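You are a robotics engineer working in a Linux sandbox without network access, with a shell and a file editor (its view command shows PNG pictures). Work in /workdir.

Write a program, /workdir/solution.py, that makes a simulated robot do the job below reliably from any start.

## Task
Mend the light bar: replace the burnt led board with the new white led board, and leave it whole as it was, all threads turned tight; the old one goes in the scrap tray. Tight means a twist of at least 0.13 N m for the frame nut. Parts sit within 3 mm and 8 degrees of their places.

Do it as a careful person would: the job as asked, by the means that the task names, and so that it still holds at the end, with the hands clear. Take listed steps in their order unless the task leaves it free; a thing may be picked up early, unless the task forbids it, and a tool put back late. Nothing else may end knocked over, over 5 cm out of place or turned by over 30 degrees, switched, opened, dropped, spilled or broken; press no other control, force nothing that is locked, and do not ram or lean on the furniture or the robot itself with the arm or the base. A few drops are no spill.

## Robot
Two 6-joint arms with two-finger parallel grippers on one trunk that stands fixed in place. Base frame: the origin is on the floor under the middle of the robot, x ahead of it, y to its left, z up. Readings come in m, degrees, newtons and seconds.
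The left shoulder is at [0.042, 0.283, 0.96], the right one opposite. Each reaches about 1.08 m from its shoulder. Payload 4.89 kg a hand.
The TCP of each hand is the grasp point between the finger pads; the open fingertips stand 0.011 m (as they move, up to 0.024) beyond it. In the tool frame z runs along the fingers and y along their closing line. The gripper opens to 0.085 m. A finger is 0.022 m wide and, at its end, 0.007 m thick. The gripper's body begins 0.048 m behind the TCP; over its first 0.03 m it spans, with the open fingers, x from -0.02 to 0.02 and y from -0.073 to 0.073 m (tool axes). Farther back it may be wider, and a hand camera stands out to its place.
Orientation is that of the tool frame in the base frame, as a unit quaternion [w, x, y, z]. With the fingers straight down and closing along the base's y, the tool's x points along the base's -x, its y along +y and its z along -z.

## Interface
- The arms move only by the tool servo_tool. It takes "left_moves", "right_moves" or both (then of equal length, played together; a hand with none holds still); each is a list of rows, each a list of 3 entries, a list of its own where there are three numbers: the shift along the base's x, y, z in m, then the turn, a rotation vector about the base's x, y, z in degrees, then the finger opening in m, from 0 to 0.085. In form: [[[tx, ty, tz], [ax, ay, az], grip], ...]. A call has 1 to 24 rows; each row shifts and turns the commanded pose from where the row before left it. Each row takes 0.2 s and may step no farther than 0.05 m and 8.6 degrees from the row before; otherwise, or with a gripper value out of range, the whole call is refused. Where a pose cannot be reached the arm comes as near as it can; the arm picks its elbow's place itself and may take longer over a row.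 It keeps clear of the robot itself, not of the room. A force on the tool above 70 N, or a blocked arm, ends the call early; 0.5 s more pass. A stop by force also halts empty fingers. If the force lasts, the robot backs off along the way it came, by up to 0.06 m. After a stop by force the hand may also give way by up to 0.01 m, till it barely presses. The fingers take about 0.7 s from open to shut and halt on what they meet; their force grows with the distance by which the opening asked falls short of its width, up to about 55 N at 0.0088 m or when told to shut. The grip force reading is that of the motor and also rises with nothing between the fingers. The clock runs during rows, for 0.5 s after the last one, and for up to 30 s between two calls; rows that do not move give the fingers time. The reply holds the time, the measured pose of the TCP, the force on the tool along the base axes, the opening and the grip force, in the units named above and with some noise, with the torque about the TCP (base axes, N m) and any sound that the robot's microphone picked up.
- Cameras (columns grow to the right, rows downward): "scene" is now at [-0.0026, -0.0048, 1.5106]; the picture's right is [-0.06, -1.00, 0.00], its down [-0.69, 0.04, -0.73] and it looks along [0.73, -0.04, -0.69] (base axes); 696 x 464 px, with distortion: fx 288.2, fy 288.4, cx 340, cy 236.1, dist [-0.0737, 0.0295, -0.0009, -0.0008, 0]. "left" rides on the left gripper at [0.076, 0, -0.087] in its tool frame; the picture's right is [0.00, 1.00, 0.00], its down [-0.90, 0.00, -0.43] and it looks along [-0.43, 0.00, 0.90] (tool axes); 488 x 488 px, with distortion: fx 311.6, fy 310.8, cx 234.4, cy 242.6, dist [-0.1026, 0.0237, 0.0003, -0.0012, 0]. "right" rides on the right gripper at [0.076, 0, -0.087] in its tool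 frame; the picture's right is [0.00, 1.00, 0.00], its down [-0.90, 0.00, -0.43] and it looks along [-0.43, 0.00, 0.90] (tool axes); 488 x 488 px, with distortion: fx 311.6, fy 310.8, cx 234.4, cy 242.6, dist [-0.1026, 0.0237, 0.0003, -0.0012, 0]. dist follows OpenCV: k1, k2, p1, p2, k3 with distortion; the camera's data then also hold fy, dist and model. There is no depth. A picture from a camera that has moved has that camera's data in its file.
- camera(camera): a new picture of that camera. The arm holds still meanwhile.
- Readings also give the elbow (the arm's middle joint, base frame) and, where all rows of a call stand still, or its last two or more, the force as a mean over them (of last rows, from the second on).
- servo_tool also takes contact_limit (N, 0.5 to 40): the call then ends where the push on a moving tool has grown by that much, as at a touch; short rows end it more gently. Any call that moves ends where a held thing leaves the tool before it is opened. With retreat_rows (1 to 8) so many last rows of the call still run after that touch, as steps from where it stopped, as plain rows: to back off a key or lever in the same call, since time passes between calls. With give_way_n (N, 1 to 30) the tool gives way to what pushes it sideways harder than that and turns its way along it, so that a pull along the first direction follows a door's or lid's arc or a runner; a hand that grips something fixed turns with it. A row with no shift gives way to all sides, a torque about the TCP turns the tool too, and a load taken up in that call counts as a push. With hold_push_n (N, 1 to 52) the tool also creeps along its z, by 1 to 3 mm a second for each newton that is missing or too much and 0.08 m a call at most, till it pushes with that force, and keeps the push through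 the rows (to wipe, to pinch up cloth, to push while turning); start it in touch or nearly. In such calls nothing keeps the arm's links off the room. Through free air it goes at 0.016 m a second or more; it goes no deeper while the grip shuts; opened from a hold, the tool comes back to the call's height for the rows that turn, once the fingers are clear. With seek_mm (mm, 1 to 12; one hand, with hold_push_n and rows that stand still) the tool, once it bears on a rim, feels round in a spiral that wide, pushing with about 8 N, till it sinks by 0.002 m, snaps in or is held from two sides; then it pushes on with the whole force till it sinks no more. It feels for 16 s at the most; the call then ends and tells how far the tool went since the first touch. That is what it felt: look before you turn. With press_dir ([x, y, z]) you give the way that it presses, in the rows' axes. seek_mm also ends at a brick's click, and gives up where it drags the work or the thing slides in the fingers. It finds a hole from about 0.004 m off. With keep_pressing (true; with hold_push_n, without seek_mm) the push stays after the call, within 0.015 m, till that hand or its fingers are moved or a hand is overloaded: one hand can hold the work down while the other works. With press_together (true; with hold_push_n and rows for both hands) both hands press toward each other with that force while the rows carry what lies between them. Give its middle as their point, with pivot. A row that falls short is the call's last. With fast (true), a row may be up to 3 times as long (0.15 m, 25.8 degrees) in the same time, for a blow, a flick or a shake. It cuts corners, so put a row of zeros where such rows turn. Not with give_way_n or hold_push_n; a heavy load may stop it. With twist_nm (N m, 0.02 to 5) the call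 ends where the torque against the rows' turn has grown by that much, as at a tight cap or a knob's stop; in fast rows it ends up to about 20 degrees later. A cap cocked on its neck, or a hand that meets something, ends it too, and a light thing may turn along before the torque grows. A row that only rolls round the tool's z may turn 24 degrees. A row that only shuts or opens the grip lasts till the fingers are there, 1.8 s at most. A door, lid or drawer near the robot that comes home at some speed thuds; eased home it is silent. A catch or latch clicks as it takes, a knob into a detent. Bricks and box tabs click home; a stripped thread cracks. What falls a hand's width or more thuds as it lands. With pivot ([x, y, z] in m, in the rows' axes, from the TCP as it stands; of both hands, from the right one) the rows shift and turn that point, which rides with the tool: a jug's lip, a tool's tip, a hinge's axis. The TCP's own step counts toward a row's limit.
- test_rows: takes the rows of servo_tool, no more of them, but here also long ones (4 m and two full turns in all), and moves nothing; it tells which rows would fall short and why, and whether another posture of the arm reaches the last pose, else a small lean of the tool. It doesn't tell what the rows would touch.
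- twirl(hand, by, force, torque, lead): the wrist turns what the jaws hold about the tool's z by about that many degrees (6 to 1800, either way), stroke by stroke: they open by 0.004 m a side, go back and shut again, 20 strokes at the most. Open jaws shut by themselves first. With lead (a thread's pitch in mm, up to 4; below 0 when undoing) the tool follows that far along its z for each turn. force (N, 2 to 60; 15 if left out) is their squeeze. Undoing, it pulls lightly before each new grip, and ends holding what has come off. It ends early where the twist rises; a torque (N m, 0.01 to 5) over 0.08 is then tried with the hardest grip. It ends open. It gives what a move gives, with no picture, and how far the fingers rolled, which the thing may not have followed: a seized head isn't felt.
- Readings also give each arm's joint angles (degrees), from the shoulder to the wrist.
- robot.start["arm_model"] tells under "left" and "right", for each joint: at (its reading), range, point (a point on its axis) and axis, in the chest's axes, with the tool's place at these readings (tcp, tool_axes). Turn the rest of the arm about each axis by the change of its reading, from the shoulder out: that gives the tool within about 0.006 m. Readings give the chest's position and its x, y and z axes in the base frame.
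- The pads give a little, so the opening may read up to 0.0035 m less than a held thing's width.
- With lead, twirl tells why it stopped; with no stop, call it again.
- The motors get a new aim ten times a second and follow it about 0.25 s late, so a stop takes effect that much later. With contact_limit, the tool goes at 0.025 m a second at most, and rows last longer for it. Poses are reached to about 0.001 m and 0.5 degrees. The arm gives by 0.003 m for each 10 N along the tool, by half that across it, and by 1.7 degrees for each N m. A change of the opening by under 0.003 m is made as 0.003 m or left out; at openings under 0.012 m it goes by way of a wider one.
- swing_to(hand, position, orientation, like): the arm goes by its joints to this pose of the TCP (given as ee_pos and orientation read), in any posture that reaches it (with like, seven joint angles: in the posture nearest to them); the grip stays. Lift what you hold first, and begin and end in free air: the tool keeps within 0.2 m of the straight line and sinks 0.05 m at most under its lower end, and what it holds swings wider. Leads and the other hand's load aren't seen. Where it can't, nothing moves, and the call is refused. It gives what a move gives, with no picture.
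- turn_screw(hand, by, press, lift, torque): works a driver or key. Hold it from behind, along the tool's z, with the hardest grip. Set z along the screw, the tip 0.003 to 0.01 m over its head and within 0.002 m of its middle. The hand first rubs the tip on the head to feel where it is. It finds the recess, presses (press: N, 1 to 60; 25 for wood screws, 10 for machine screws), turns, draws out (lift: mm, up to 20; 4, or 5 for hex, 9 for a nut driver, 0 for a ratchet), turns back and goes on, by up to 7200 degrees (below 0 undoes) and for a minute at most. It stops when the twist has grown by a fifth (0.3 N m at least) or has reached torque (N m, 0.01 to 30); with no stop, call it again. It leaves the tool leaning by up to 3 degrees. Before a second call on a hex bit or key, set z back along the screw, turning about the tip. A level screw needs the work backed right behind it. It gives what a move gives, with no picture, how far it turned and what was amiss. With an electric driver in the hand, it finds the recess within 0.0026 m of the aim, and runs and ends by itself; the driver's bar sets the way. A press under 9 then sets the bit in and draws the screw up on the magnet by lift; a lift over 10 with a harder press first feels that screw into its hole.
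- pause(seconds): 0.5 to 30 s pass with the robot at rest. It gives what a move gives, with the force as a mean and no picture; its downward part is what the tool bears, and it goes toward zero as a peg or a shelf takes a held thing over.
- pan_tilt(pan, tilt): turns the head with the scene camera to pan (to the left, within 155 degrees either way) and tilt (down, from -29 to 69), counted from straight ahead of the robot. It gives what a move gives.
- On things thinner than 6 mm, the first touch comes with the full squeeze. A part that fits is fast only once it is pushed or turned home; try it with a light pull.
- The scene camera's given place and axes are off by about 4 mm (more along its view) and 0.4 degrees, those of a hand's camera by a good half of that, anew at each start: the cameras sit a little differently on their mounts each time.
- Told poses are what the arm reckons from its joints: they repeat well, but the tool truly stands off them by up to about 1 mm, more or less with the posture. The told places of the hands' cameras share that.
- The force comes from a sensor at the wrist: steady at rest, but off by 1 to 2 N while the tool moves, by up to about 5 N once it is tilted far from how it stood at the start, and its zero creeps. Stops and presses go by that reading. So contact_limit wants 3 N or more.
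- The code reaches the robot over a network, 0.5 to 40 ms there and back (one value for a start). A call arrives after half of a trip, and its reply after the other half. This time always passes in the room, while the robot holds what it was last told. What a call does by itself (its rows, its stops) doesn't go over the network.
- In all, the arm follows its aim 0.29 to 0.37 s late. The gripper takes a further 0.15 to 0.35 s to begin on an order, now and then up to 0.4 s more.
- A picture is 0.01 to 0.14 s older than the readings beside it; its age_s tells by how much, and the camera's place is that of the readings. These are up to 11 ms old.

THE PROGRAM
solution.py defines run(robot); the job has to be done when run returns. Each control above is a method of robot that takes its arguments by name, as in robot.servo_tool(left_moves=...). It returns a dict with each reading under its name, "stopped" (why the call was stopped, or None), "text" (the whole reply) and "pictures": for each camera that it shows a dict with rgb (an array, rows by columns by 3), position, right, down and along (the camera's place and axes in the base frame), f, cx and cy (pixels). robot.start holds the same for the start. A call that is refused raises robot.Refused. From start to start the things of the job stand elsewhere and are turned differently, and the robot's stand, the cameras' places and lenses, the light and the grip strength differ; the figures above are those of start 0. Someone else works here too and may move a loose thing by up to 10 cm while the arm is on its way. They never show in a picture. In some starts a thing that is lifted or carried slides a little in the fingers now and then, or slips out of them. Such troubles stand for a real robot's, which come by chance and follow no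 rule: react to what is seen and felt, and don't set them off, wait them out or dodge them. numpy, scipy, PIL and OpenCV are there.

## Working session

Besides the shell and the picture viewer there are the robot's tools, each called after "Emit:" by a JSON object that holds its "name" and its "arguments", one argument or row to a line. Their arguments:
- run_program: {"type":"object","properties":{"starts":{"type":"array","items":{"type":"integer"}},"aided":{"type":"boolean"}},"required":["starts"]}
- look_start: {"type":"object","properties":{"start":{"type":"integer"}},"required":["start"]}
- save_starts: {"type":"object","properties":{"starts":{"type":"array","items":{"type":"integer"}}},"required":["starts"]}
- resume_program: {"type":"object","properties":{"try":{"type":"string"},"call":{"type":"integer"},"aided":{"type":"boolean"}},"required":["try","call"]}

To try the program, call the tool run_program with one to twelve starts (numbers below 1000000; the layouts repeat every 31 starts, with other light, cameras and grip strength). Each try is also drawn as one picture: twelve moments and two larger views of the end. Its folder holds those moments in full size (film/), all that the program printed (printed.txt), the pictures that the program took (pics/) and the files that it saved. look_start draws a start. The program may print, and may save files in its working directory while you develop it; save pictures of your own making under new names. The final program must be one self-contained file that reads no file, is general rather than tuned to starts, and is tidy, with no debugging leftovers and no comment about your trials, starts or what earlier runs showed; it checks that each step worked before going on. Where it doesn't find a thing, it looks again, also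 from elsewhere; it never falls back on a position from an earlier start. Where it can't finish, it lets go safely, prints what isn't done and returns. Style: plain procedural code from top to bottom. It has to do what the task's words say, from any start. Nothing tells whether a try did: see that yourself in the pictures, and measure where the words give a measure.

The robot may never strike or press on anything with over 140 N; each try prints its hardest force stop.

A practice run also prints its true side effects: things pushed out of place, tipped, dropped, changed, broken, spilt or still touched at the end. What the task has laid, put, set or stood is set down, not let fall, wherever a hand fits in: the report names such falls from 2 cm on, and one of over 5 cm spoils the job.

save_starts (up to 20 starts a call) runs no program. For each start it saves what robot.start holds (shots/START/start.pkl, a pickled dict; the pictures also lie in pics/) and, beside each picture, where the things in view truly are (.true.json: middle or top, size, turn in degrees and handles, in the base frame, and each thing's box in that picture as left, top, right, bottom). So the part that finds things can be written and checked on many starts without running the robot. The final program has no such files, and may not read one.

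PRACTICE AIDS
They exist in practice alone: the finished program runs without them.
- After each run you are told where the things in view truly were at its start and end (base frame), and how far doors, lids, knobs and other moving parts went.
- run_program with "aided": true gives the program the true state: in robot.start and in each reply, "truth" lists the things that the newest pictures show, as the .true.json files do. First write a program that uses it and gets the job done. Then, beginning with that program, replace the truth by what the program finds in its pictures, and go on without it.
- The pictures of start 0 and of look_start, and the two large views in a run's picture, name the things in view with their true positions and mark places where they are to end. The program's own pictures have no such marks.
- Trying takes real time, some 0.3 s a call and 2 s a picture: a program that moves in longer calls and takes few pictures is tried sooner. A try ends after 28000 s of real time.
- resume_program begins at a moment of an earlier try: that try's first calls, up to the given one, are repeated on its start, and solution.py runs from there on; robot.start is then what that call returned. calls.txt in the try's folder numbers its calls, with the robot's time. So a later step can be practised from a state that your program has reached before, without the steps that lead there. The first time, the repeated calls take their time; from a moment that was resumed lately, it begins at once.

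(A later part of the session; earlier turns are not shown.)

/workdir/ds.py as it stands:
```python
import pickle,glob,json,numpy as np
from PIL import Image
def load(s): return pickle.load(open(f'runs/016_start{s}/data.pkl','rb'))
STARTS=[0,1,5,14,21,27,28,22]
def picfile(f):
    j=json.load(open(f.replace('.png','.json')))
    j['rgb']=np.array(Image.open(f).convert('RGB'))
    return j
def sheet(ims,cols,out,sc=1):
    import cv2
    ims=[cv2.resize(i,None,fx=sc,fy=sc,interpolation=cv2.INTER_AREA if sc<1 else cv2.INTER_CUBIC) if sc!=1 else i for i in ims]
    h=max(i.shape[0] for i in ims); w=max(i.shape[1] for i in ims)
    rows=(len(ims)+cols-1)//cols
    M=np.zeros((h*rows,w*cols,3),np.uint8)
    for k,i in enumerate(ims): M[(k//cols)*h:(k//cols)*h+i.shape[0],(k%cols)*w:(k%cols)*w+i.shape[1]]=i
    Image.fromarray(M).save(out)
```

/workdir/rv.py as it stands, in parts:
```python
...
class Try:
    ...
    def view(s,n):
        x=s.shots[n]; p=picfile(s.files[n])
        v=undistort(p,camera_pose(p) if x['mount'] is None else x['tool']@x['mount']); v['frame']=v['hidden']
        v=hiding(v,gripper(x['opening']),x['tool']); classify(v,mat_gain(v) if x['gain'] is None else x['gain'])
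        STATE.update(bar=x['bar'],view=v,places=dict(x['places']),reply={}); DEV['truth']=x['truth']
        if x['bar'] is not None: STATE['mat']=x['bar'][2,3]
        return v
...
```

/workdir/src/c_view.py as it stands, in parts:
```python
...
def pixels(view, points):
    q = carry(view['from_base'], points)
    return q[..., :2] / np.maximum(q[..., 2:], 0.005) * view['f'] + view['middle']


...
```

```bash
cd /workdir && cat > t27.py <<'E'
from rv import *
S=Try('runs/033_start229'); ims=[]
for n in (46,50,53):
    v=S.view(n); im=(255*(v['rgb']/255)**.8).astype(np.uint8).copy()
    u=pixels(v,np.array([.904,-.064,.803])).astype(int).clip(110,437); im=cv2.resize(im[u[1]-110:u[1]+110,u[0]-110:u[0]+110],None,fx=2,fy=2,interpolation=cv2.INTER_CUBIC); ims.append(im)
cv2.imwrite('o.png',np.hstack(ims)[...,::-1])
E
python3 t27.py; grep "^#46\|^#53" runs/033_start229/log.txt | grep "sight\|leds" | tail -n 40 | awk '{print $1,$3,$6,$7,$8,$9,$10,$11,$12,$13}' | awk '$2=="leds"{print; k=1; next} 1' | grep -A0 -n "" | tail -4; grep -n "^#46 " runs/033_start229/log.txt | tail -2 | cut -c1-110
```

```text
37:#53 sight 0.04 0.40 0.82 [0.8510 0.1765 0.7735 h106.1 t0.0]
38:#53 sight 0.06 0.43 0.82 [0.8584 0.1829 0.7848 h106.5 t22.9]
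39:#53 sight 0.17 0.85 0.42 [0.9264 -0.0158 0.6966 h-91.2 t89.4]
40:#53 sight 0.11 0.44 1.00 [0.9248 -0.0157 0.6941 h-82.7 t88.2]
391:#46 128.0 sight white board 0.22 0.52 0.80 [0.9008 -0.0506 0.7666 h-113.6 t29.4] 
392:#46 128.0 sight white board 0.29 0.61 0.76 [0.9014 -0.0524 0.7717 h-122.3 t48.5] 
```

View /workdir/o.png

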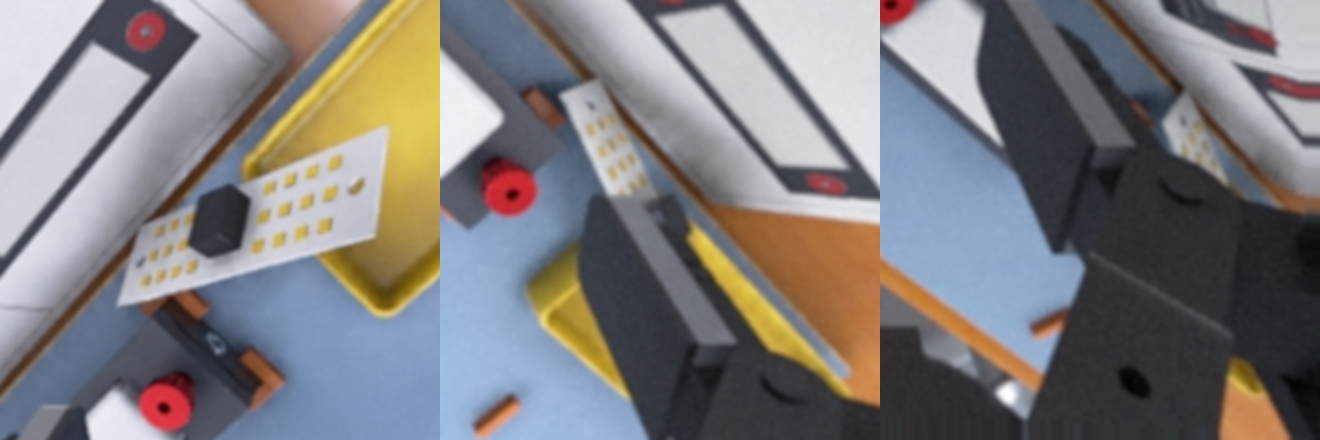

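```bash
cd /workdir && wc -l src/*.py && cat src/e_task.py | sed -n 1,420p
```

```text
   60 src/a_geom.py
   98 src/b_shapes.py
  214 src/c_view.py
  201 src/d_arm.py
  818 src/e_task.py
   45 src/z_dev.py
 1436 total
# ---------------------------------------------------------------- finding things

WORK_HEIGHT = 0.76
AIMED_TWIST, LEAST_TWIST = 0.235, 0.17

# width         the part's width between the pads
# open, shut    the openings asked to get round it and to hold it; clear, turn: the same for a nut's strokes
# hold, leeway  where the fingertips go on it, and shifts from there for when they are cramped
# across        the turn of the hand against the part
# carry         its height over the mat on the way
# room          the space that it needs on the mat (mm)
# seat          its place in the bar; under, whole: the bar's shape without and with it
NUT_PART = dict(shape=NUT, width=0.0203, open=0.032, shut=0.014, clear=0.029, turn=0.015, hold=(0, 0, 0.0125),
                across=0, carry=0.046, room=(56, 44))
BOARD_PART = dict(width=0.018, open=0.03, shut=0.0125, hold=(0, 0, 0.0045), across=-90, carry=0.049,
                  leeway=[(0, 0, 0), (0, 0, 0.003)], room=(146, 70), seat=BOARD_SEAT, under=EMPTY_BAR)
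PARTS = {
    'left nut': dict(NUT_PART, seat=NUT_SEATS[0]),
    'right nut': dict(NUT_PART, seat=NUT_SEATS[1]),
    'frame': dict(shape=FRAME, width=0.056, open=0.072, shut=0.051, hold=(0.012, 0, 0.0025), across=180,
                  leeway=[(x, 0, z) for z in (0, 0.003) for x in (0, -0.025, 0.025)],
                  carry=0.055, room=(210, 84), seat=FRAME_SEAT, under=BAR_WITH_DIFFUSER, whole=BAR_WITH_FRAME),
    'diffuser': dict(shape=DIFFUSER, width=0.038, open=0.056, shut=0.033, hold=(0.012, 0, 0.006), across=180,
                     leeway=[(x, 0, z) for z in (0, 0.003, 0.006) for x in (0, -0.025, 0.025, -0.045)],
                     carry=0.049, room=(210, 84), seat=DIFFUSER_SEAT, under=BAR_WITH_NEW, whole=BAR_WITH_DIFFUSER),
    'burnt board': dict(BOARD_PART, shape=OLD_BOARD),
    'white board': dict(BOARD_PART, shape=NEW_BOARD, whole=BAR_WITH_NEW),
    'wedged board': dict(BOARD_PART, shape=NEW_BOARD, width=0.04, open=0.054, shut=0.034, carry=0.062),
    'tray': dict(shape=TRAY),
}
NUTS = ('left nut', 'right nut')

APRON = [(MAT, box((-130, 130), (-50, 120), [0]))]
LEAFLET = [(UNSURE, np.vstack([box((-215, 215), [-62], [0]), box((-215, 215), [-215], [260])]))]
AROUND_POCKET = ring(UNSURE, (140, 70), (71, 23.5), [20])
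BODY_ENDS = [(UNSURE, box((s * 92, s * 104), (-28, 28), [20])) for s in (-1, 1)]
WIDE = (16, 12, 8, 5, 3, 2)

# The middle of a nut and of its head, and how a nut may rest: upright, on its side or on its head.
MIDDLE, HEAD = shift(z=0.0125), shift(z=0.0165)
NUT_RESTS = [turn(z=angle) @ turn(y=slant) for slant, step in ((0, 360), (71, 20), (90, 20), (155, 45), (180, 360))
             for angle in range(0, 360, step)]


def level(pose, angle=None):
    return shift(*pose[:3, 3]) @ turn(z=heading(pose) if angle is None else angle)


def seat(name):
    return STATE['bar'] @ PARTS[name]['seat']


def bar_in(view, region):
    """The whole bar's pose in a hand's view, or None."""
    for guess in candidates(view, WHOLE_BAR[len(JIG):], WORK_HEIGHT, region, range(74, 107, 8)):
        pose, share = fit(view, WHOLE_BAR, guess, (8, 8, 15, 0.1, 0.1, 5), WIDE)
        dev('bar', share, pose)  #D
        if share > 0.55:
            return level(pose)
    return None


def find_bar():
    """Spots the bar from the head, or failing that sweeps the table, and finds it from a hand."""
    picture = STATE['robot'].camera(camera='scene')['pictures']['scene']
    view = undistort(picture, camera_pose(picture))
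    table = [(UNSURE, box((600, 1050), (-450, 600), [1000 * WORK_HEIGHT]))]
    classify(view, mat_gain(dict(view, hidden=paint(view, table, np.eye(4)) < 0)))
    spotted = candidates(view, APRON + WHOLE_BAR[len(JIG):], WORK_HEIGHT, (0.55, 1.1, -0.4, 0.5), (82, 90, 98))
    sweep = [(x, y) for x in (0.8, 0.65, 0.95) for y in (0.1, -0.15, 0.35)]
    for x, y in [pose[:2, 3] for pose in spotted] + sweep:
        pose = bar_in(look_over(x - 0.04, y), (x - 0.2, x + 0.12, y - 0.25, y + 0.25))
        if pose is not None:
            STATE.update(bar=pose, mat=pose[2, 3])
            return
    raise RuntimeError('the light bar was not found')


def measure_bar(view, shape, height_spread=0.7):
    """Follows the bar as it shifts in its holder. Tells whether it looks like the shape."""
    guess = raised(STATE['bar'], STATE['mat'] - STATE['bar'][2, 3])
    fits = [fit(view, shape, guess @ shift(along), (spread, spread, height_spread, 0.4, 0.4, spread / 2), reaches)
            for along, spread, reaches in ((0, 1.5, WIDE[2:]), (-0.0025, 3, WIDE[2:]), (0.0025, 3, WIDE[2:]), (0, 6, WIDE))]
    pose, share = max(fits, key=lambda found: found[1])
    dev('measure bar', share, agreement(view, shape, pose), dev_truth('bar', pose))  #D
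    if share > 0.55 or (share > 0.35 and agreement(view, shape, pose) > 0.85):
        STATE['bar'] = level(pose)
        return True
    return False


def centre_on_stud(view, name):
    """Shifts the bar's pose so that this nut's stud lies on the bright spot that it makes on the frame."""
    near = (paint(view, [(DARK, disc(0, 0, (0, 5), 9))], seat(name)) >= 0) & ~view['hidden']
    light = view['rgb'].min(axis=2)[near]
    bright, found = light > 1.35 * np.median(light), []
    for offset in product(np.linspace(-0.0045, 0.0045, 31), repeat=2):
        area = paint(view, [(WHITE, disc(0, 0, (0, 5), 2.5))], seat(name) @ shift(*offset))[near] >= 0
        found.append(((area & bright).sum() / ((area | bright).sum() + 1), offset))
    overlap, offset = max(found)
    dev('   stud', overlap, np.array(offset) * 1000)  #D
    if overlap > 0.5:
        STATE['bar'] = STATE['bar'] @ shift(*offset)


def lowest(name, pose):
    return min(carry(pose, points)[:, 2].min() for _, points in PARTS[name]['shape'])


def resting_nuts(view, guess):
    """Poses in which a nut near the guess may rest on the mat or the frame, best match of the red patch first."""
    shown = ~view['hidden'] & (paint(view, [(RED, disc(0, 0, (-12, 12), 24))], level(guess @ MIDDLE)) >= 0)
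    red = view['likely'][RED] * shown
    if red.sum() < 50:
        return []
    row, column = ndimage.center_of_mass(red)
    eye, ray = view['pose'][:3, 3], view['pose'][:3, :3] @ [*((column, row) - view['middle']), view['f']]
    scored = []
    for ground in (STATE['mat'], STATE['mat'] + 0.033):
        for rest in NUT_RESTS:
            pose = rest @ inverse(MIDDLE)
            pose = shift(*eye + ray * (ground - lowest(NUTS[0], pose) - eye[2]) / ray[2]) @ pose
            area = (paint(view, NUT, pose) >= 0) & shown
            scored.append((red[area].sum() / (area.sum() + red[~area].sum()), pose))
    return [pose for _, pose in sorted(scored, key=lambda each: -each[0])]


def fit_nut(view, guess):
    """The pose of a nut that rests in any way near the guess, and the share of its edges seen."""
    def fitted(pose):
        slant = 10 if 20 < tilt(pose) < 170 else 0.1
        return fit(view, NUT, pose, (3, 3, 2, slant, slant, 0.1), WIDE)

    fits = [fitted(level(guess) if tilt(guess) < 20 else guess)]
    if fits[0][1] < 0.88:
        rests = resting_nuts(view, guess)
        fits += [fitted(pose) for pose in rests[:6] + [pose for pose in rests if tilt(pose) < 1]]
    dev('   nut fits', np.array([share for _, share in fits]))  #D
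    pose, share = max(fits, key=lambda found: found[1] + 0.04 * (tilt(found[0]) < 20) + 0.02 * (found is fits[0]))
    return pose @ turn(z=heading(inverse(pose) @ guess)), share


def match(view, name, guess, spread=None):
    """The part's pose near the guess, and the share of its edges seen there: 0 if it doesn't look like the part.

    The pose is level unless a tilt fits clearly better.
    """
    shape = PARTS[name]['shape']
    if 'board' in name and gap(guess, seat(name)) < 0.012:
        view = hiding(view, AROUND_POCKET, STATE['bar'])
    if name == 'frame' and spread:
        view = hiding(view, BODY_ENDS, STATE['bar'])
    if spread:
        pose, share = fit(view, shape, guess, spread, WIDE)
    elif name in NUTS:
        pose, share = fit_nut(view, guess)
    else:
        pose, share = fit(view, shape, guess, (6, 6, 6, 8, 5, 5), WIDE)
        flat, flat_share = fit(view, shape, level(pose), (3, 3, 3, 0.1, 0.1, 2), WIDE[2:])
        if flat_share > share - 0.06 and tilt(pose) < 12:
            pose, share = level(flat), flat_share
    alike, shown = agreement(view, shape, pose), shown_share(view, shape, pose)
    dev('sight', name, share, alike, shown, dev_truth(name, pose))  #D
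    enough = 0.65 if name in NUTS and not spread else 0.5
    return pose, share * (share > enough and alike > 0.5 and shown > 0.3)


def best_match(view, name, guesses):
    """The part's pose that fits the view best, starting from these guesses, or None."""
    found = [match(view, name, guess) for guess in guesses]
    found = [(share - 0.0005 * tilt(pose), pose) for pose, share in found if share > 0]
    return max(found, key=lambda each: each[0], default=(0, None))[1]


def slants(view, name, guess):
    """Poses in which a long part that is seen at the guess may lean on something."""
    if name in NUTS or name == 'tray':
        return []
    eye, poses = view['pose'][:3, 3], []
    ray = (guess @ shift(z=0.005))[:3, 3] - eye
    for roll, pitch in [(roll, 0) for roll in (-60, -30, 30, 60)] + [(0, pitch) for pitch in (-24, -12, 12, 24)]:
        pose = turn(z=heading(guess)) @ turn(roll, pitch) @ shift(z=-0.005)
        poses.append(shift(*eye + ray * (STATE['mat'] - lowest(name, pose) - eye[2]) / ray[2]) @ pose)
    return poses


def led_guesses(view):
    """Poses of the white board, at any slant, that put its LEDs on the yellow dots in the view."""
    yellowness = np.log((view['rgb'][..., 1] + 20) / (view['rgb'][..., 2] + 20))
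    peaks = ndimage.gaussian_filter(yellowness, 0.5) - ndimage.gaussian_filter(yellowness, 2.5) > 0.08
    patches, count = ndimage.label(peaks & ~view['hidden'] & (ndimage.uniform_filter(view['likely'][WHITE], 19) > 0.1))
    if count < 16:
        return []
    dots = np.array(ndimage.center_of_mass(peaks, patches, range(1, count + 1)))[:, ::-1]
    leds, tree, pairs = np.array([led.mean(axis=0) for led in LEDS]) * (1, 1, 0), KDTree(dots), []
    for dot in dots:
        for along, across in permutations(dots[tree.query(dot, 6)[1][1:]] - dot, 2):
            expected = dot + (leds[:, :2] - (0.028, 0)) / (0.01, 0.012) @ [along, across]
            for _ in range(4):
                misses, nearest = tree.query(expected)
                hit = misses < 0.25 * np.linalg.norm(along)
                if len(set(nearest[hit])) < 9:
                    break
                warp = cv2.findHomography(leds[hit, :2], dots[nearest[hit]])[0]
                if warp is None:
                    break
                expected = cv2.perspectiveTransform(leds[None, :, :2], warp)[0]
            else:
                pairs.append((len(set(nearest[hit])), leds[hit], dots[nearest[hit]]))
    count, leds, dots = max(pairs, key=lambda pair: pair[0], default=(0, None, None))
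    dev('leds', count, len(pairs), len(tree.data))  #D
    if count < 16:
        return []
    _, spins, places, _ = cv2.solvePnPGeneric(leds, (dots - view['middle']) / view['f'], np.eye(3), None,
                                              flags=cv2.SOLVEPNP_IPPE)
    poses = [shift(*place.ravel()) @ turn(*np.degrees(spin.ravel())) for spin, place in zip(spins, places)]
    return [view['pose'] @ pose @ turn(180 * (pose[:3, 2] @ pose[:3, 3] > 0)) @ shift(z=-0.0026)
            for pose in poses if np.isfinite(pose).all()]


def spot(view, name):
    """The part's pose anywhere in the view, on the mat or else on the bar, or None."""
    x, y = STATE['bar'][:2, 3]
    view = hiding(view, LEAFLET, STATE['bar'])
    for other in NUTS:
        if other != name:
            view = hiding(view, [(UNSURE, disc(0, 0, (0, 23), 13))], STATE['places'][other])
    shape, headings = PARTS[name]['shape'], [0] if name in NUTS else range(0, 180, 8)
    on_mat = candidates(view, shape, STATE['mat'], (x - 0.165, x + 0.2, y - 0.55, y + 0.55), headings)
    on_bar = candidates(view, shape, STATE['mat'] + 0.03, (x - 0.06, x + 0.06, y - 0.2, y + 0.2), headings)
    last = [STATE['places'][name]] if name in STATE['places'] else []
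    leaning = [pose for guess in last + on_mat[:2] + on_bar[:2] for pose in slants(view, name, guess)]
    return best_match(view, name, last + on_mat + on_bar + leaning + (led_guesses(view) if shape is NEW_BOARD else []))


def search(name):
    """Looks for the part in the last view, along the mat and at last from behind, nearest its last place first."""
    dev('search', name)  #D
    last = STATE['places'].get(name, STATE['bar'] @ shift(-0.25))
    pose = spot(STATE['view'], name)
    for out, alongs, height, spin in ((0.05, (-0.25, 0, 0.25), 0.22, 0), (-0.01, (-0.38, -0.12, 0.12, 0.38), 0.22, 0),
                                      (-0.05, (-0.17, 0, 0.17), 0.17, 135)):
        for place in sorted((STATE['bar'] @ shift(along, out) for along in alongs), key=lambda at: gap(at, last)):
            if pose is None:
                pose = spot(look_over(*place[:2, 3], height, spin), name)
    if pose is None:
        raise RuntimeError(f'the {name} was not found')
    STATE['places'][name] = pose
    return pose


def locate(name, guess):
    """Notes where the part is: at the guess in the last view, or wherever a search finds it."""
    seen, share = match(STATE['view'], name, guess)
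    as_expected = name in NUTS or share > 0.9 or (share > 0.6 and gap(seen, guess) < 0.004)
    STATE['places'][name] = seen if share else guess
    return seen if share and as_expected else search(name)


def free_place(name, near, size=None):
    """A bare place on the mat where the part can be laid down. Where it lies itself counts as bare."""
    length, width = size or PARTS[name]['room']
    if name in NUTS and not size:
        offers = [(along, out) for along in np.arange(-0.129, 0.3, 0.043) for out in (0.078, 0.112)]
    else:
        offers = [(along / 1000, 0.095) for along in range(-300, 301, 30) if abs(along) + length / 2 < 365]
        offers += [(0.24, 0), (-0.24, 0)]
    room = [(MAT, box((-length / 2, length / 2), (-width / 2, width / 2), (0, 4)))]
    places = sorted((STATE['bar'] @ shift(along, out) for along, out in offers), key=lambda place: gap(place, near))
    view, covered = STATE['view'], []
    for place in places:
        if shown_share(view, room, place) < 0.85:
            view = look_over(*place[:2, 3])
        inside = (paint(view, room, place) >= 0) & ~view['hidden']
        own = ndimage.binary_dilation(paint(view, PARTS[name]['shape'], STATE['places'][name]) >= 0, iterations=4)
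        other = ndimage.binary_opening((view['likely'][MAT] < 0.2) & ~own, iterations=2)
        covered.append(length * width * ((other & inside).sum() + 1) / (inside.sum() + 1))
        dev('free', name, place, covered[-1])  #D
        if covered[-1] < 80:
            break
    if min(covered) > 0.08 * length * width:
        raise RuntimeError(f'there is no room to lay the {name} down')
    return places[np.argmin(covered)]


# ---------------------------------------------------------------- handling parts

def pinch(width, lean):
    """The tool's pose that has its fingertips just round the origin, leaning about its closing line."""
    return turn(y=-lean) @ DOWN @ shift(z=0.004 - tip_length(width))


def grasp(name, lean):
    """The tool's pose in the part's frame."""
    part = PARTS[name]
    return (shift(*part['hold']) @ shift(z=0.004 + 0.008 * abs(np.sin(np.radians(lean))))
            @ turn(z=part['across']) @ pinch(part['width'], lean))


def facing(hand, pose, more=0):
    """The upright pose at this place whose x points away from the hand's shoulder, turned by some more."""
    away = pose[:3, 3] - ARMS[hand]['base']
    return level(pose, np.degrees(np.arctan2(away[1], away[0])) + more)


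def cramped(name, pose):
    """Whether the open fingertips, with the tool at this pose, would meet the mat, a nut or what they met before."""
    half, tip = 500 * PARTS[name]['open'], 1000 * tip_length(PARTS[name]['width'])
    tips = carry(pose, box((-7, 7), (-half - 6, -half, half, half + 6), [tip]))
    heads = [(STATE['places'][nut] @ HEAD)[:3, 3] for nut in NUTS]
    return (tips[:, 2].min() < STATE['mat'] or any(np.linalg.norm(tips - head, axis=1).min() < 0.022 for head in heads)
            or any(gap(pose, blocked) < 0.012 for blocked in STATE['blocked']))


def choose_grasp(name, pose, goal):
    """The hand and grasp that serve at the part's pose and at its goal, and that pose, turned to suit."""
    options = []
    for hand in HANDS:
        if name in NUTS:
            ends = [facing(hand, place, more) for place in (pose, goal) for more in (-45, 45)]
            choices = [(grasp(name, lean), facing(hand, pose), ends) for lean in (0, 4, 7, 10, 13, 16)]
        else:
            choices = []
            for lean, turned in product(range(-40, 41, 5), (pose, pose @ turn(z=180))):
                grips = [shift(*offset) @ grasp(name, lean) for offset in PARTS[name]['leeway']]
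                choices.append((min(grips, key=lambda grip: cramped(name, turned @ grip)), turned, [turned, goal]))
        for grip, turned, places in choices:
            poses = [raised(place @ grip, height) for place in places for height in (0, 0.045)]
            slant = max(180 - tilt(each) for each in poses)
            cost = slant + np.linalg.norm(turn_between(poses[0], poses[-1])) / 20 + 3 * ARMS[hand]['parked']
            options.append((cost, (hand, poses, (grip, turned))))
    hand, (grip, turned) = easiest([option for _, option in sorted(options, key=lambda option: option[0])])
    dev('grasp', name, hand, 180 - tilt(grip), elbow(hand, turned @ grip), elbow(hand, goal @ grip))  #D
    return hand, grip, turned


def holding(hand):
    name = ARMS[hand]['held']
    return name is not None and -0.002 < reading(hand, 'opening') - PARTS[name]['width'] < 0.006


def in_hand(hand):
    """The pose of the part that the hand holds."""
    return tool(hand) @ inverse(ARMS[hand]['grip'])


def over(name, pose):
    """The pose at carrying height above this one."""
    return raised(pose, STATE['mat'] + PARTS[name]['carry'] - lowest(name, pose))


def felt(hand, name):
    """The upright part of the force or torque on the resting hand, as a mean of some readings."""
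    values = []
    for _ in range(3):
        STATE['reply'] = STATE['robot'].pause(seconds=0.5)
        values.append(reading(hand, name)[2])
    return np.mean(values)


def backed(pose, distance):
    """The tool's pose drawn upward, square to its closing line."""
    up = (0, 0, 1) - pose[2, 1] * pose[:3, 1]
    return shift(*distance * up / np.linalg.norm(up)) @ pose


def approach(hand, name, pose, grip):
    """Looks at the part from close above and brings the open fingers round it. Tells whether they are there."""
    travel(hand, backed(pose @ grip, 0.045), PARTS[name]['open'])
    look(hand)
    seen = locate(name, pose)
    if gap(seen, pose) > 0.008 or np.linalg.norm(turn_between(seen, pose)) > 8 or gap(tool(hand), seen @ grip) > 0.06:
        return False
    ARMS[hand]['grip'] = grip
    move(hand, backed(seen @ grip, 0.03))
    if not move(hand, seen @ grip, step=0.004, contact_limit=5):
        return True
    nearly = gap(tool(hand), seen @ grip) < 0.003
    STATE['blocked'].append(seen @ grip)
    move(hand, backed(ARMS[hand]['aim'], 0.0015 if nearly else 0.03), step=0.01)
    ARMS[hand]['grip'] = inverse(seen) @ ARMS[hand]['aim']
    return nearly


def reach_for(name, goal, survey=None):
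    """Brings an open hand round the part, and returns the hand.

    With survey, the same hand first measures the bar, which has that shape, from above the goal.
    """
    places, surveyed = STATE['places'], None
    STATE['blocked'].clear()
    if name not in places:
        search(name)
    for _ in range(8):
        if name in NUTS:
            stand_up(name)
        hand, grip, pose = choose_grasp(name, places[name], goal)
        if survey and surveyed != hand:
            travel(hand, raised(goal @ grip, 0.035), PARTS[name]['open'])
            if not measure_bar(look(hand), survey):
                raise RuntimeError(f'the bar is not ready for the {name}')
            surveyed = hand
        if approach(hand, name, pose, grip):
            return hand
    raise RuntimeError(f'the fingers could not be brought round the {name}')


def check_grip(hand):
    """Sees how the part sits in the fingers. Returns how far its corners have slid, or None if it isn't seen."""
    arm = ARMS[hand]
    name, believed = arm['held'], in_hand(hand)
    closing = np.abs(arm['grip'][:3, 1])
    spread = np.concatenate([3.5 - 3.2 * closing, 0.3 + 5 * closing])
    seen, share = match(look(hand), name, believed, tuple(spread))
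    if not (share and holding(hand)):
        return None
    dev('   slid', dev_diff(seen, believed))  #D
    arm['grip'] = inverse(seen) @ tool(hand)
    STATE['view'] = hiding(STATE['view'], PARTS[name]['shape'], seen)
    corners = PARTS[name]['shape'][0][1]
```

```bash
cd /workdir && sed -n 420,820p src/e_task.py
```

```text
    corners = PARTS[name]['shape'][0][1]
    return np.linalg.norm(carry(seen, corners) - carry(believed, corners), axis=1).max()


def lift(hand, name):
    """Shuts the fingers on the part and raises it to carrying height. Tells whether it is held there."""
    arm = ARMS[hand]
    arm['held'] = name
    set_opening(hand, PARTS[name]['shut'])
    for _ in range(3):
        if not holding(hand):
            break
        height = over(name, in_hand(hand))[2, 3] - in_hand(hand)[2, 3]
        if move(hand, raised(arm['aim'], max(height, 0.003)), step=0.004, contact_limit=8):
            break
        slid = check_grip(hand)
        if slid is None:
            break
        if slid < 0.003:
            return True
    if holding(hand):
        lower(hand, STATE['places'][name])
    release(hand)
    return False


def release(hand):
    """Opens the fingers, draws the hand up and sees where the part is."""
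    arm = ARMS[hand]
    name, pose = arm['held'], in_hand(hand)
    if not holding(hand):
        dev('LOST', name)  #D
        pose = raised(pose, STATE['mat'] - lowest(name, pose))
    STATE['places'][name] = pose
    set_opening(hand, PARTS[name]['open'])
    arm['held'] = None
    rise(hand, 0.045)
    look(hand)
    return locate(name, pose)


def bring(hand, place):
    """Carries the held part until it hangs over the place. Tells whether it is seen to be there."""
    arm = ARMS[hand]
    pose = over(arm['held'], place)
    for _ in range(4):
        start = arm['aim'].copy()
        stopped = move(hand, pose @ arm['grip'], step=0.02, contact_limit=6)
        if not holding(hand):
            return False
        if stopped:
            dev('NOTE carry stopped')  #D
            pose = raised(pose, 0.008)
            move(hand, raised(line(arm['aim'], start, 0.008)[0], 0.008))
        slid = check_grip(hand)
        if slid is None:
            return False
        if slid < 0.003 and not stopped:
            return True
    return False


def lower(hand, pose, slow=0.012):
    """Lowers the held part, the last stretch slowly, until it bears. Returns how far it then is above the pose."""
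    target = pose @ ARMS[hand]['grip']
    move(hand, raised(target, ARMS[hand]['aim'][2, 3] - target[2, 3]))
    near = raised(target, min(slow, ARMS[hand]['aim'][2, 3] - target[2, 3]))
    stopped = move(hand, near, step=0.005, contact_limit=3.5)
    for _ in range(1 if stopped else 2):
        if holding(hand):
            move(hand, raised(target, -0.003), step=0.002, contact_limit=3.5)
        height = tool(hand)[2, 3] - target[2, 3]
        if height < 0.003:
            break
    dev('lowered', height * 1000, dev_diff(tool(hand), target))  #D
    return height


def lay_down(hand, place):
    """Sets the held part down at the place, or at another if that is taken. Tells whether it lies there."""
    name = ARMS[hand]['held']
    for last_try in (False, False, True):
        bring(hand, place)
        if not holding(hand) or lower(hand, place) < 0.008 or not holding(hand) or last_try:
            break
        move(hand, over(name, place) @ ARMS[hand]['grip'], step=0.01)
        place = shift(*free_place(name, place)[:2, 3] - place[:2, 3]) @ place
    seen = release(hand)
    return gap(seen, place) < 0.01 and abs(tilt(seen) - tilt(place)) < 25


def beside_bar(nut):
    """Where the fingers have room round a nut that lies close by the bar, closing along its side; else None."""
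    x, y, z = (inverse(STATE['bar']) @ nut @ MIDDLE)[:3, 3]
    if z > 0.025 or abs(x) > 0.14 or abs(y) > 0.062:
        return None
    if abs(x) - 0.107 > abs(y) - 0.035:
        return STATE['bar'] @ shift(np.sign(x) * max(abs(x), 0.12), y, z) @ turn(z=90 + 90 * np.sign(x))
    return STATE['bar'] @ shift(x, np.sign(y) * max(abs(y), 0.041 if abs(x) < 0.055 else 0.048), z) @ turn(z=-90)


def stand_up(name):
    """Sees to it that the nut stands free on its foot: takes a dropped one to a clear place and tips it up there."""
    width, ground = NUT_PART['width'], None
    for attempt in range(12):
        nut = STATE['places'][name]
        if tilt(nut) < 30 and beside_bar(nut) is None:
            return
        dev('NOTE stand up', name, tilt(nut), beside_bar(nut) is not None)  #D
        if ground is None:
            ground = free_place(name, STATE['bar'] @ shift(0.24, 0.1), PARTS['frame']['room'])
        lying = 30 < tilt(nut) < 150
        foot_side = np.degrees(np.arctan2(-nut[1, 2], -nut[0, 2])) if lying else 60
        if gap(nut, ground) < 0.04 and abs(foot_side - 60) < 25:
            hand, lean = 'left', tilt(nut) - 60 if lying else 30
            start = shift(*(nut @ HEAD)[:2, 3], STATE['mat'] + 0.011) @ turn(z=foot_side) @ pinch(width, lean)
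            end = level(ground, 130) @ pinch(width, -60)
        else:
            middle = beside_bar(nut)
            if middle is None:
                middle = level(nut @ MIDDLE, (foot_side + 90 * (attempt // 2 % 2) + 90) % 180 - 90)
            pairs = [(middle @ pinch(width, lean), level(ground, heading(middle) + spin) @ pinch(width, lean))
                     for spin in (60 - foot_side, 0) for lean in (0, 10, -10, 20, -20)]
            hand, (start, end) = easiest([(each, pair, pair) for pair in pairs for each in HANDS])
        grip = inverse(nut) @ start
        goal = end @ inverse(grip)
        if approach(hand, name, nut, grip) and lift(hand, name):
            lay_down(hand, raised(goal, STATE['mat'] - lowest(name, goal)))
    raise RuntimeError(f'the {name} could not be stood up')


# ---------------------------------------------------------------- the steps of the job

def make_ready(name):
    """Finds the new board. If it stands aslant, takes its raised end by the edges and lays it flat."""
    places, wedged = STATE['places'], 'wedged board'
    places[wedged] = search(name)
    for _ in range(6):
        board = places[name] = places[wedged] @ turn(z=180 * (places[wedged][2, 0] < 0))
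        if tilt(board) < 35:
            return
        place, options = free_place(name, STATE['bar'], PARTS['frame']['room']), []
        for lean in (50, 55, 60, 65, 70):
            for hand in HANDS:
                grip = shift(0.053, 0, 0.005) @ pinch(PARTS[wedged]['width'], -lean)
                above, goal = raised(backed(board @ grip, 0.045), 0.06), level(place, 105 * ARMS[hand]['side'])
                options.append((hand, [above, board @ grip, goal @ grip], (grip, above, goal)))
        hand, (grip, above, goal) = easiest(options)
        dev('NOTE lay flat', hand, board, posture(hand, board @ grip), posture(hand, goal @ grip))  #D
        park(hand)
        travel(hand, above, PARTS[wedged]['open'])
        if approach(hand, wedged, board, grip) and lift(hand, wedged):
            lay_down(hand, raised(goal, 0.005))
    raise RuntimeError(f'the {name} could not be laid flat')


def lay_aside(name):
    """Takes the part off the bar, or from wherever it has got to, and lays it on the mat."""
    STATE['places'].setdefault(name, seat(name))
    for _ in range(6):
        place = free_place(name, seat(name) @ shift(0.24 if name in ('frame', 'diffuser') else 0))
        hand = reach_for(name, place)
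        if lift(hand, name) and lay_down(hand, facing(hand, place) if name in NUTS else place):
            return
    raise RuntimeError(f'the {name} could not be laid aside')


def tray_floor():
    tray = STATE['places']['tray']
    return shift(*tray[:2, 3], STATE['mat'] + 0.004) @ turn(z=heading(tray) % 180)


def in_tray(name):
    """Whether the part is seen to lie flat in the tray."""
    part = locate(name, STATE['places'][name])
    locate('tray', STATE['places']['tray'])
    return gap(part, tray_floor()) < 0.02 and tilt(part) < 8


def scrap(name):
    """Takes the part out of the bar and lays it in the tray."""
    places = STATE['places']
    places.setdefault(name, seat(name))
    search('tray')
    for _ in range(6):
        hand = reach_for(name, tray_floor())
        if not lift(hand, name):
            continue
        for _ in range(4):
            expected = places['tray']
            if bring(hand, tray_floor()) and gap(locate('tray', expected), expected) < 0.008:
                if lower(hand, tray_floor()) < 0.006:
                    break
            if not holding(hand):
                break
        else:
            lay_down(hand, free_place(name, tray_floor()))
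            continue
        set_down = holding(hand)
        release(hand)
        if in_tray(name) and set_down:
            return
    raise RuntimeError(f'the {name} could not be put in the tray')


def recheck(name):
    """Looks into the tray once more, and puts the part back if it is no longer there."""
    look_over(*tray_floor()[:2, 3], 0.12)
    if not in_tray(name):
        scrap(name)


def seated(name):
    """Whether the part lies on its seat in the bar."""
    off = inverse(seat(name)) @ STATE['places'][name]
    ends = carry(off, [(-0.07, 0, 0), (0.07, 0, 0)])
    dev('   seated?', name, ends[:, 1:].ravel() * 1000, off[0, 3] * 1000, tilt(off))  #D
    return np.abs(ends[:, 1:]).max() < 0.004 and abs(off[0, 3]) < 0.006


def put_on(name):
    """Takes the part up and seats it on the pins or studs of the bar."""
    part = PARTS[name]
    for _ in range(6):
        hand = reach_for(name, seat(name), part['under'])
        if not lift(hand, name):
            continue
        home = False
        for x, y in ((0, 0), (0, 0), (1.2, 0), (-1.2, 0), (0, 1), (0, -1), (2.4, 0), (-2.4, 0)):
            goal = seat(name) @ shift(x / 1000, y / 1000)
            home = bring(hand, goal) and lower(hand, goal, 0.02) < 0.004
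            if home or not holding(hand):
                break
            move(hand, over(name, goal) @ ARMS[hand]['grip'], step=0.005)
        if holding(hand) and not home:
            lay_down(hand, free_place(name, STATE['places'][name]))
            continue
        release(hand)
        if measure_bar(STATE['view'], part['whole']) and seated(name):
            return
        along, out = (inverse(STATE['bar']) @ STATE['places'][name])[:2, 3]
        if abs(along) < 0.21 and abs(out) < 0.075:
            lay_aside(name)
    raise RuntimeError(f'the {name} could not be seated')


def swing(hand, nut, start, end):
    """Poses that take the hand round the nut's axis, from one angle to another."""
    angles = np.linspace(start, end, int(abs(end - start) / 8.3) + 2)[1:]
    return [facing(hand, nut, angle) @ ARMS[hand]['grip'] for angle in angles]


def regrip(hand, nut, angle, opening):
    """Opens, swings round the nut's axis to the angle and shuts the fingers to that opening."""
    arm = ARMS[hand]
    now = heading(inverse(facing(hand, nut)) @ arm['aim'] @ inverse(arm['grip']))
    poses = [arm['aim'].copy()] + swing(hand, nut, now, angle)
    servo(hand, poses + poses[-1:], [NUT_PART['clear']] * len(poses) + [opening])


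def comes_off(hand):
    """Tries the nut with a light pull."""
    start, idle = ARMS[hand]['aim'].copy(), felt(hand, 'wrist_force')
    for height in (0.0035, 0.0065):
        move(hand, raised(start, height))
        pull = idle - felt(hand, 'wrist_force')
        dev('pull', pull)  #D
        if pull > 1.8:
            move(hand, start)
            return False
    return True


def unscrew(name):
    """Runs the nut off its stud and stands it on the mat."""
    place = free_place(name, seat(name))
    hand = reach_for(name, place)
    start = STATE['places'][name]
    for count in range(1, 50):
        nut = raised(start, min(0.0002 * count, 0.004))
        regrip(hand, nut, -45, 0.0 if count < 3 else NUT_PART['turn'])
        servo(hand, swing(hand, nut, -45, 45))
        if count >= 25 and count % 5 == 0 and comes_off(hand):
            break
    else:
        raise RuntimeError(f'the {name} does not come off')
    STATE['places'][name] = nut
    if not (lift(hand, name) and lay_down(hand, facing(hand, place))):
        lay_aside(name)


def start_nut(name):
    """Sets the nut on its stud and gives it a first quarter turn. Returns the hand, which still holds it."""
    for _ in range(6):
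        hand = reach_for(name, seat(name))
        if not lift(hand, name):
            continue
        if bring(hand, facing(hand, seat(name))) and measure_bar(STATE['view'], BAR_WITH_FRAME):
            centre_on_stud(STATE['view'], name)
            nut = raised(seat(name), 0.004)
            if lower(hand, facing(hand, nut, 45), 0.005) < 0.006 and holding(hand):
                servo(hand, swing(hand, shift(*nut[:2, 3], in_hand(hand)[2, 3] - 0.0005), 45, -45))
                return hand
        if holding(hand):
            lay_down(hand, facing(hand, free_place(name, seat(name))))
        else:
            release(hand)
    raise RuntimeError(f'the {name} could not be set on its stud')


def tighten(hand, nut):
    """Gives the nut up to a quarter turn in small steps, with the hardest grip. Returns the greatest twist."""
    regrip(hand, nut, 45, NUT_PART['clear'])
    idle = felt(hand, 'wrist_torque')
    set_opening(hand, 0.0)
    twists, greatest = [0], 0
    for angle in range(41, -46, -4):
        servo(hand, [facing(hand, nut, angle) @ ARMS[hand]['grip']])
        twists.append(reading(hand, 'wrist_torque')[2] - idle)
        greatest = max(greatest, np.mean(twists[-2:]))
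        if greatest > AIMED_TWIST:
            break
    dev('twists', idle, np.array(twists))  #D
    return greatest


def screw_on(name):
    """Starts the nut on its stud, runs it down and tightens it. One that binds early is taken off again."""
    for _ in range(4):
        hand = start_nut(name)
        start, twist = shift(*seat(name)[:2, 3], in_hand(hand)[2, 3]), 0
        for count in range(1, 31):
            nut = raised(start, -min(0.0002 * count, 0.004))
            regrip(hand, nut, 45, NUT_PART['turn'])
            if holding(hand) and (count > 24 or servo(hand, swing(hand, nut, 45, -45), twist_nm=0.1)):
                twist = max(twist, tighten(hand, nut))
            if twist > AIMED_TWIST or not holding(hand):
                break
        dev('strokes', count, twist)  #D
        off = gap(release(hand), seat(name))
        dev('   nut off seat', off * 1000)  #D
        if twist > LEAST_TWIST and off < (0.005 if count >= 16 else 0.0025):
            return
        if off < 0.01:
            unscrew(name)
    raise RuntimeError(f'the {name} could not be tightened')


def prepare():
    """Finds the bar and fits the hands' cameras."""
    for hand in HANDS:
        park(hand)
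    find_bar()
    for hand in reversed(HANDS):
        calibrate(hand)
    if not measure_bar(look_over(*STATE['bar'][:2, 3], 0.12), WHOLE_BAR, 5):
        raise RuntimeError('the light bar could not be measured')
    STATE['mat'] = STATE['bar'][2, 3]
    STATE['places'].update({name: seat(name) for name in NUTS})


def let_go():
    """Sets down whatever is still held and takes both hands clear."""
    for hand, arm in ARMS.items():
        if holding(hand):
            move(hand, raised(arm['aim'], STATE['mat'] - 0.003 - lowest(arm['held'], in_hand(hand))),
                 step=0.003, contact_limit=3.5)
        set_opening(hand, min(reading(hand, 'opening') + 0.012, 0.085))
        arm['held'] = None
    for hand in sorted(HANDS, key=lambda hand: tool(hand)[2, 3]):
        park(hand)


STEPS = [(make_ready, 'white board'), (unscrew, 'left nut'), (unscrew, 'right nut'), (lay_aside, 'frame'),
         (lay_aside, 'diffuser'), (scrap, 'burnt board'), (put_on, 'white board'), (put_on, 'diffuser'),
         (put_on, 'frame'), (screw_on, 'left nut'), (screw_on, 'right nut'), (recheck, 'burnt board')]


def run(robot):
    begin(robot)
    steps = list(STEPS)
    try:
        prepare()
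        while steps:
            step, name = steps[0]
            dev('=====', step.__name__, name)  #D
            step(name)
            steps.pop(0)
        print('The light bar is mended.')
    except Exception as problem:
        dev('FAILED', __import__('traceback').format_exc()[-500:])  #D
        print(f'Stopped because {problem}.')
        print('Not done:', ', '.join(f"{step.__name__.replace('_', ' ')} {name}" for step, name in steps))
    try:
        let_go()
    except (RuntimeError, robot.Refused) as problem:
        print(f'The hands are not clear, because {problem}.')
```

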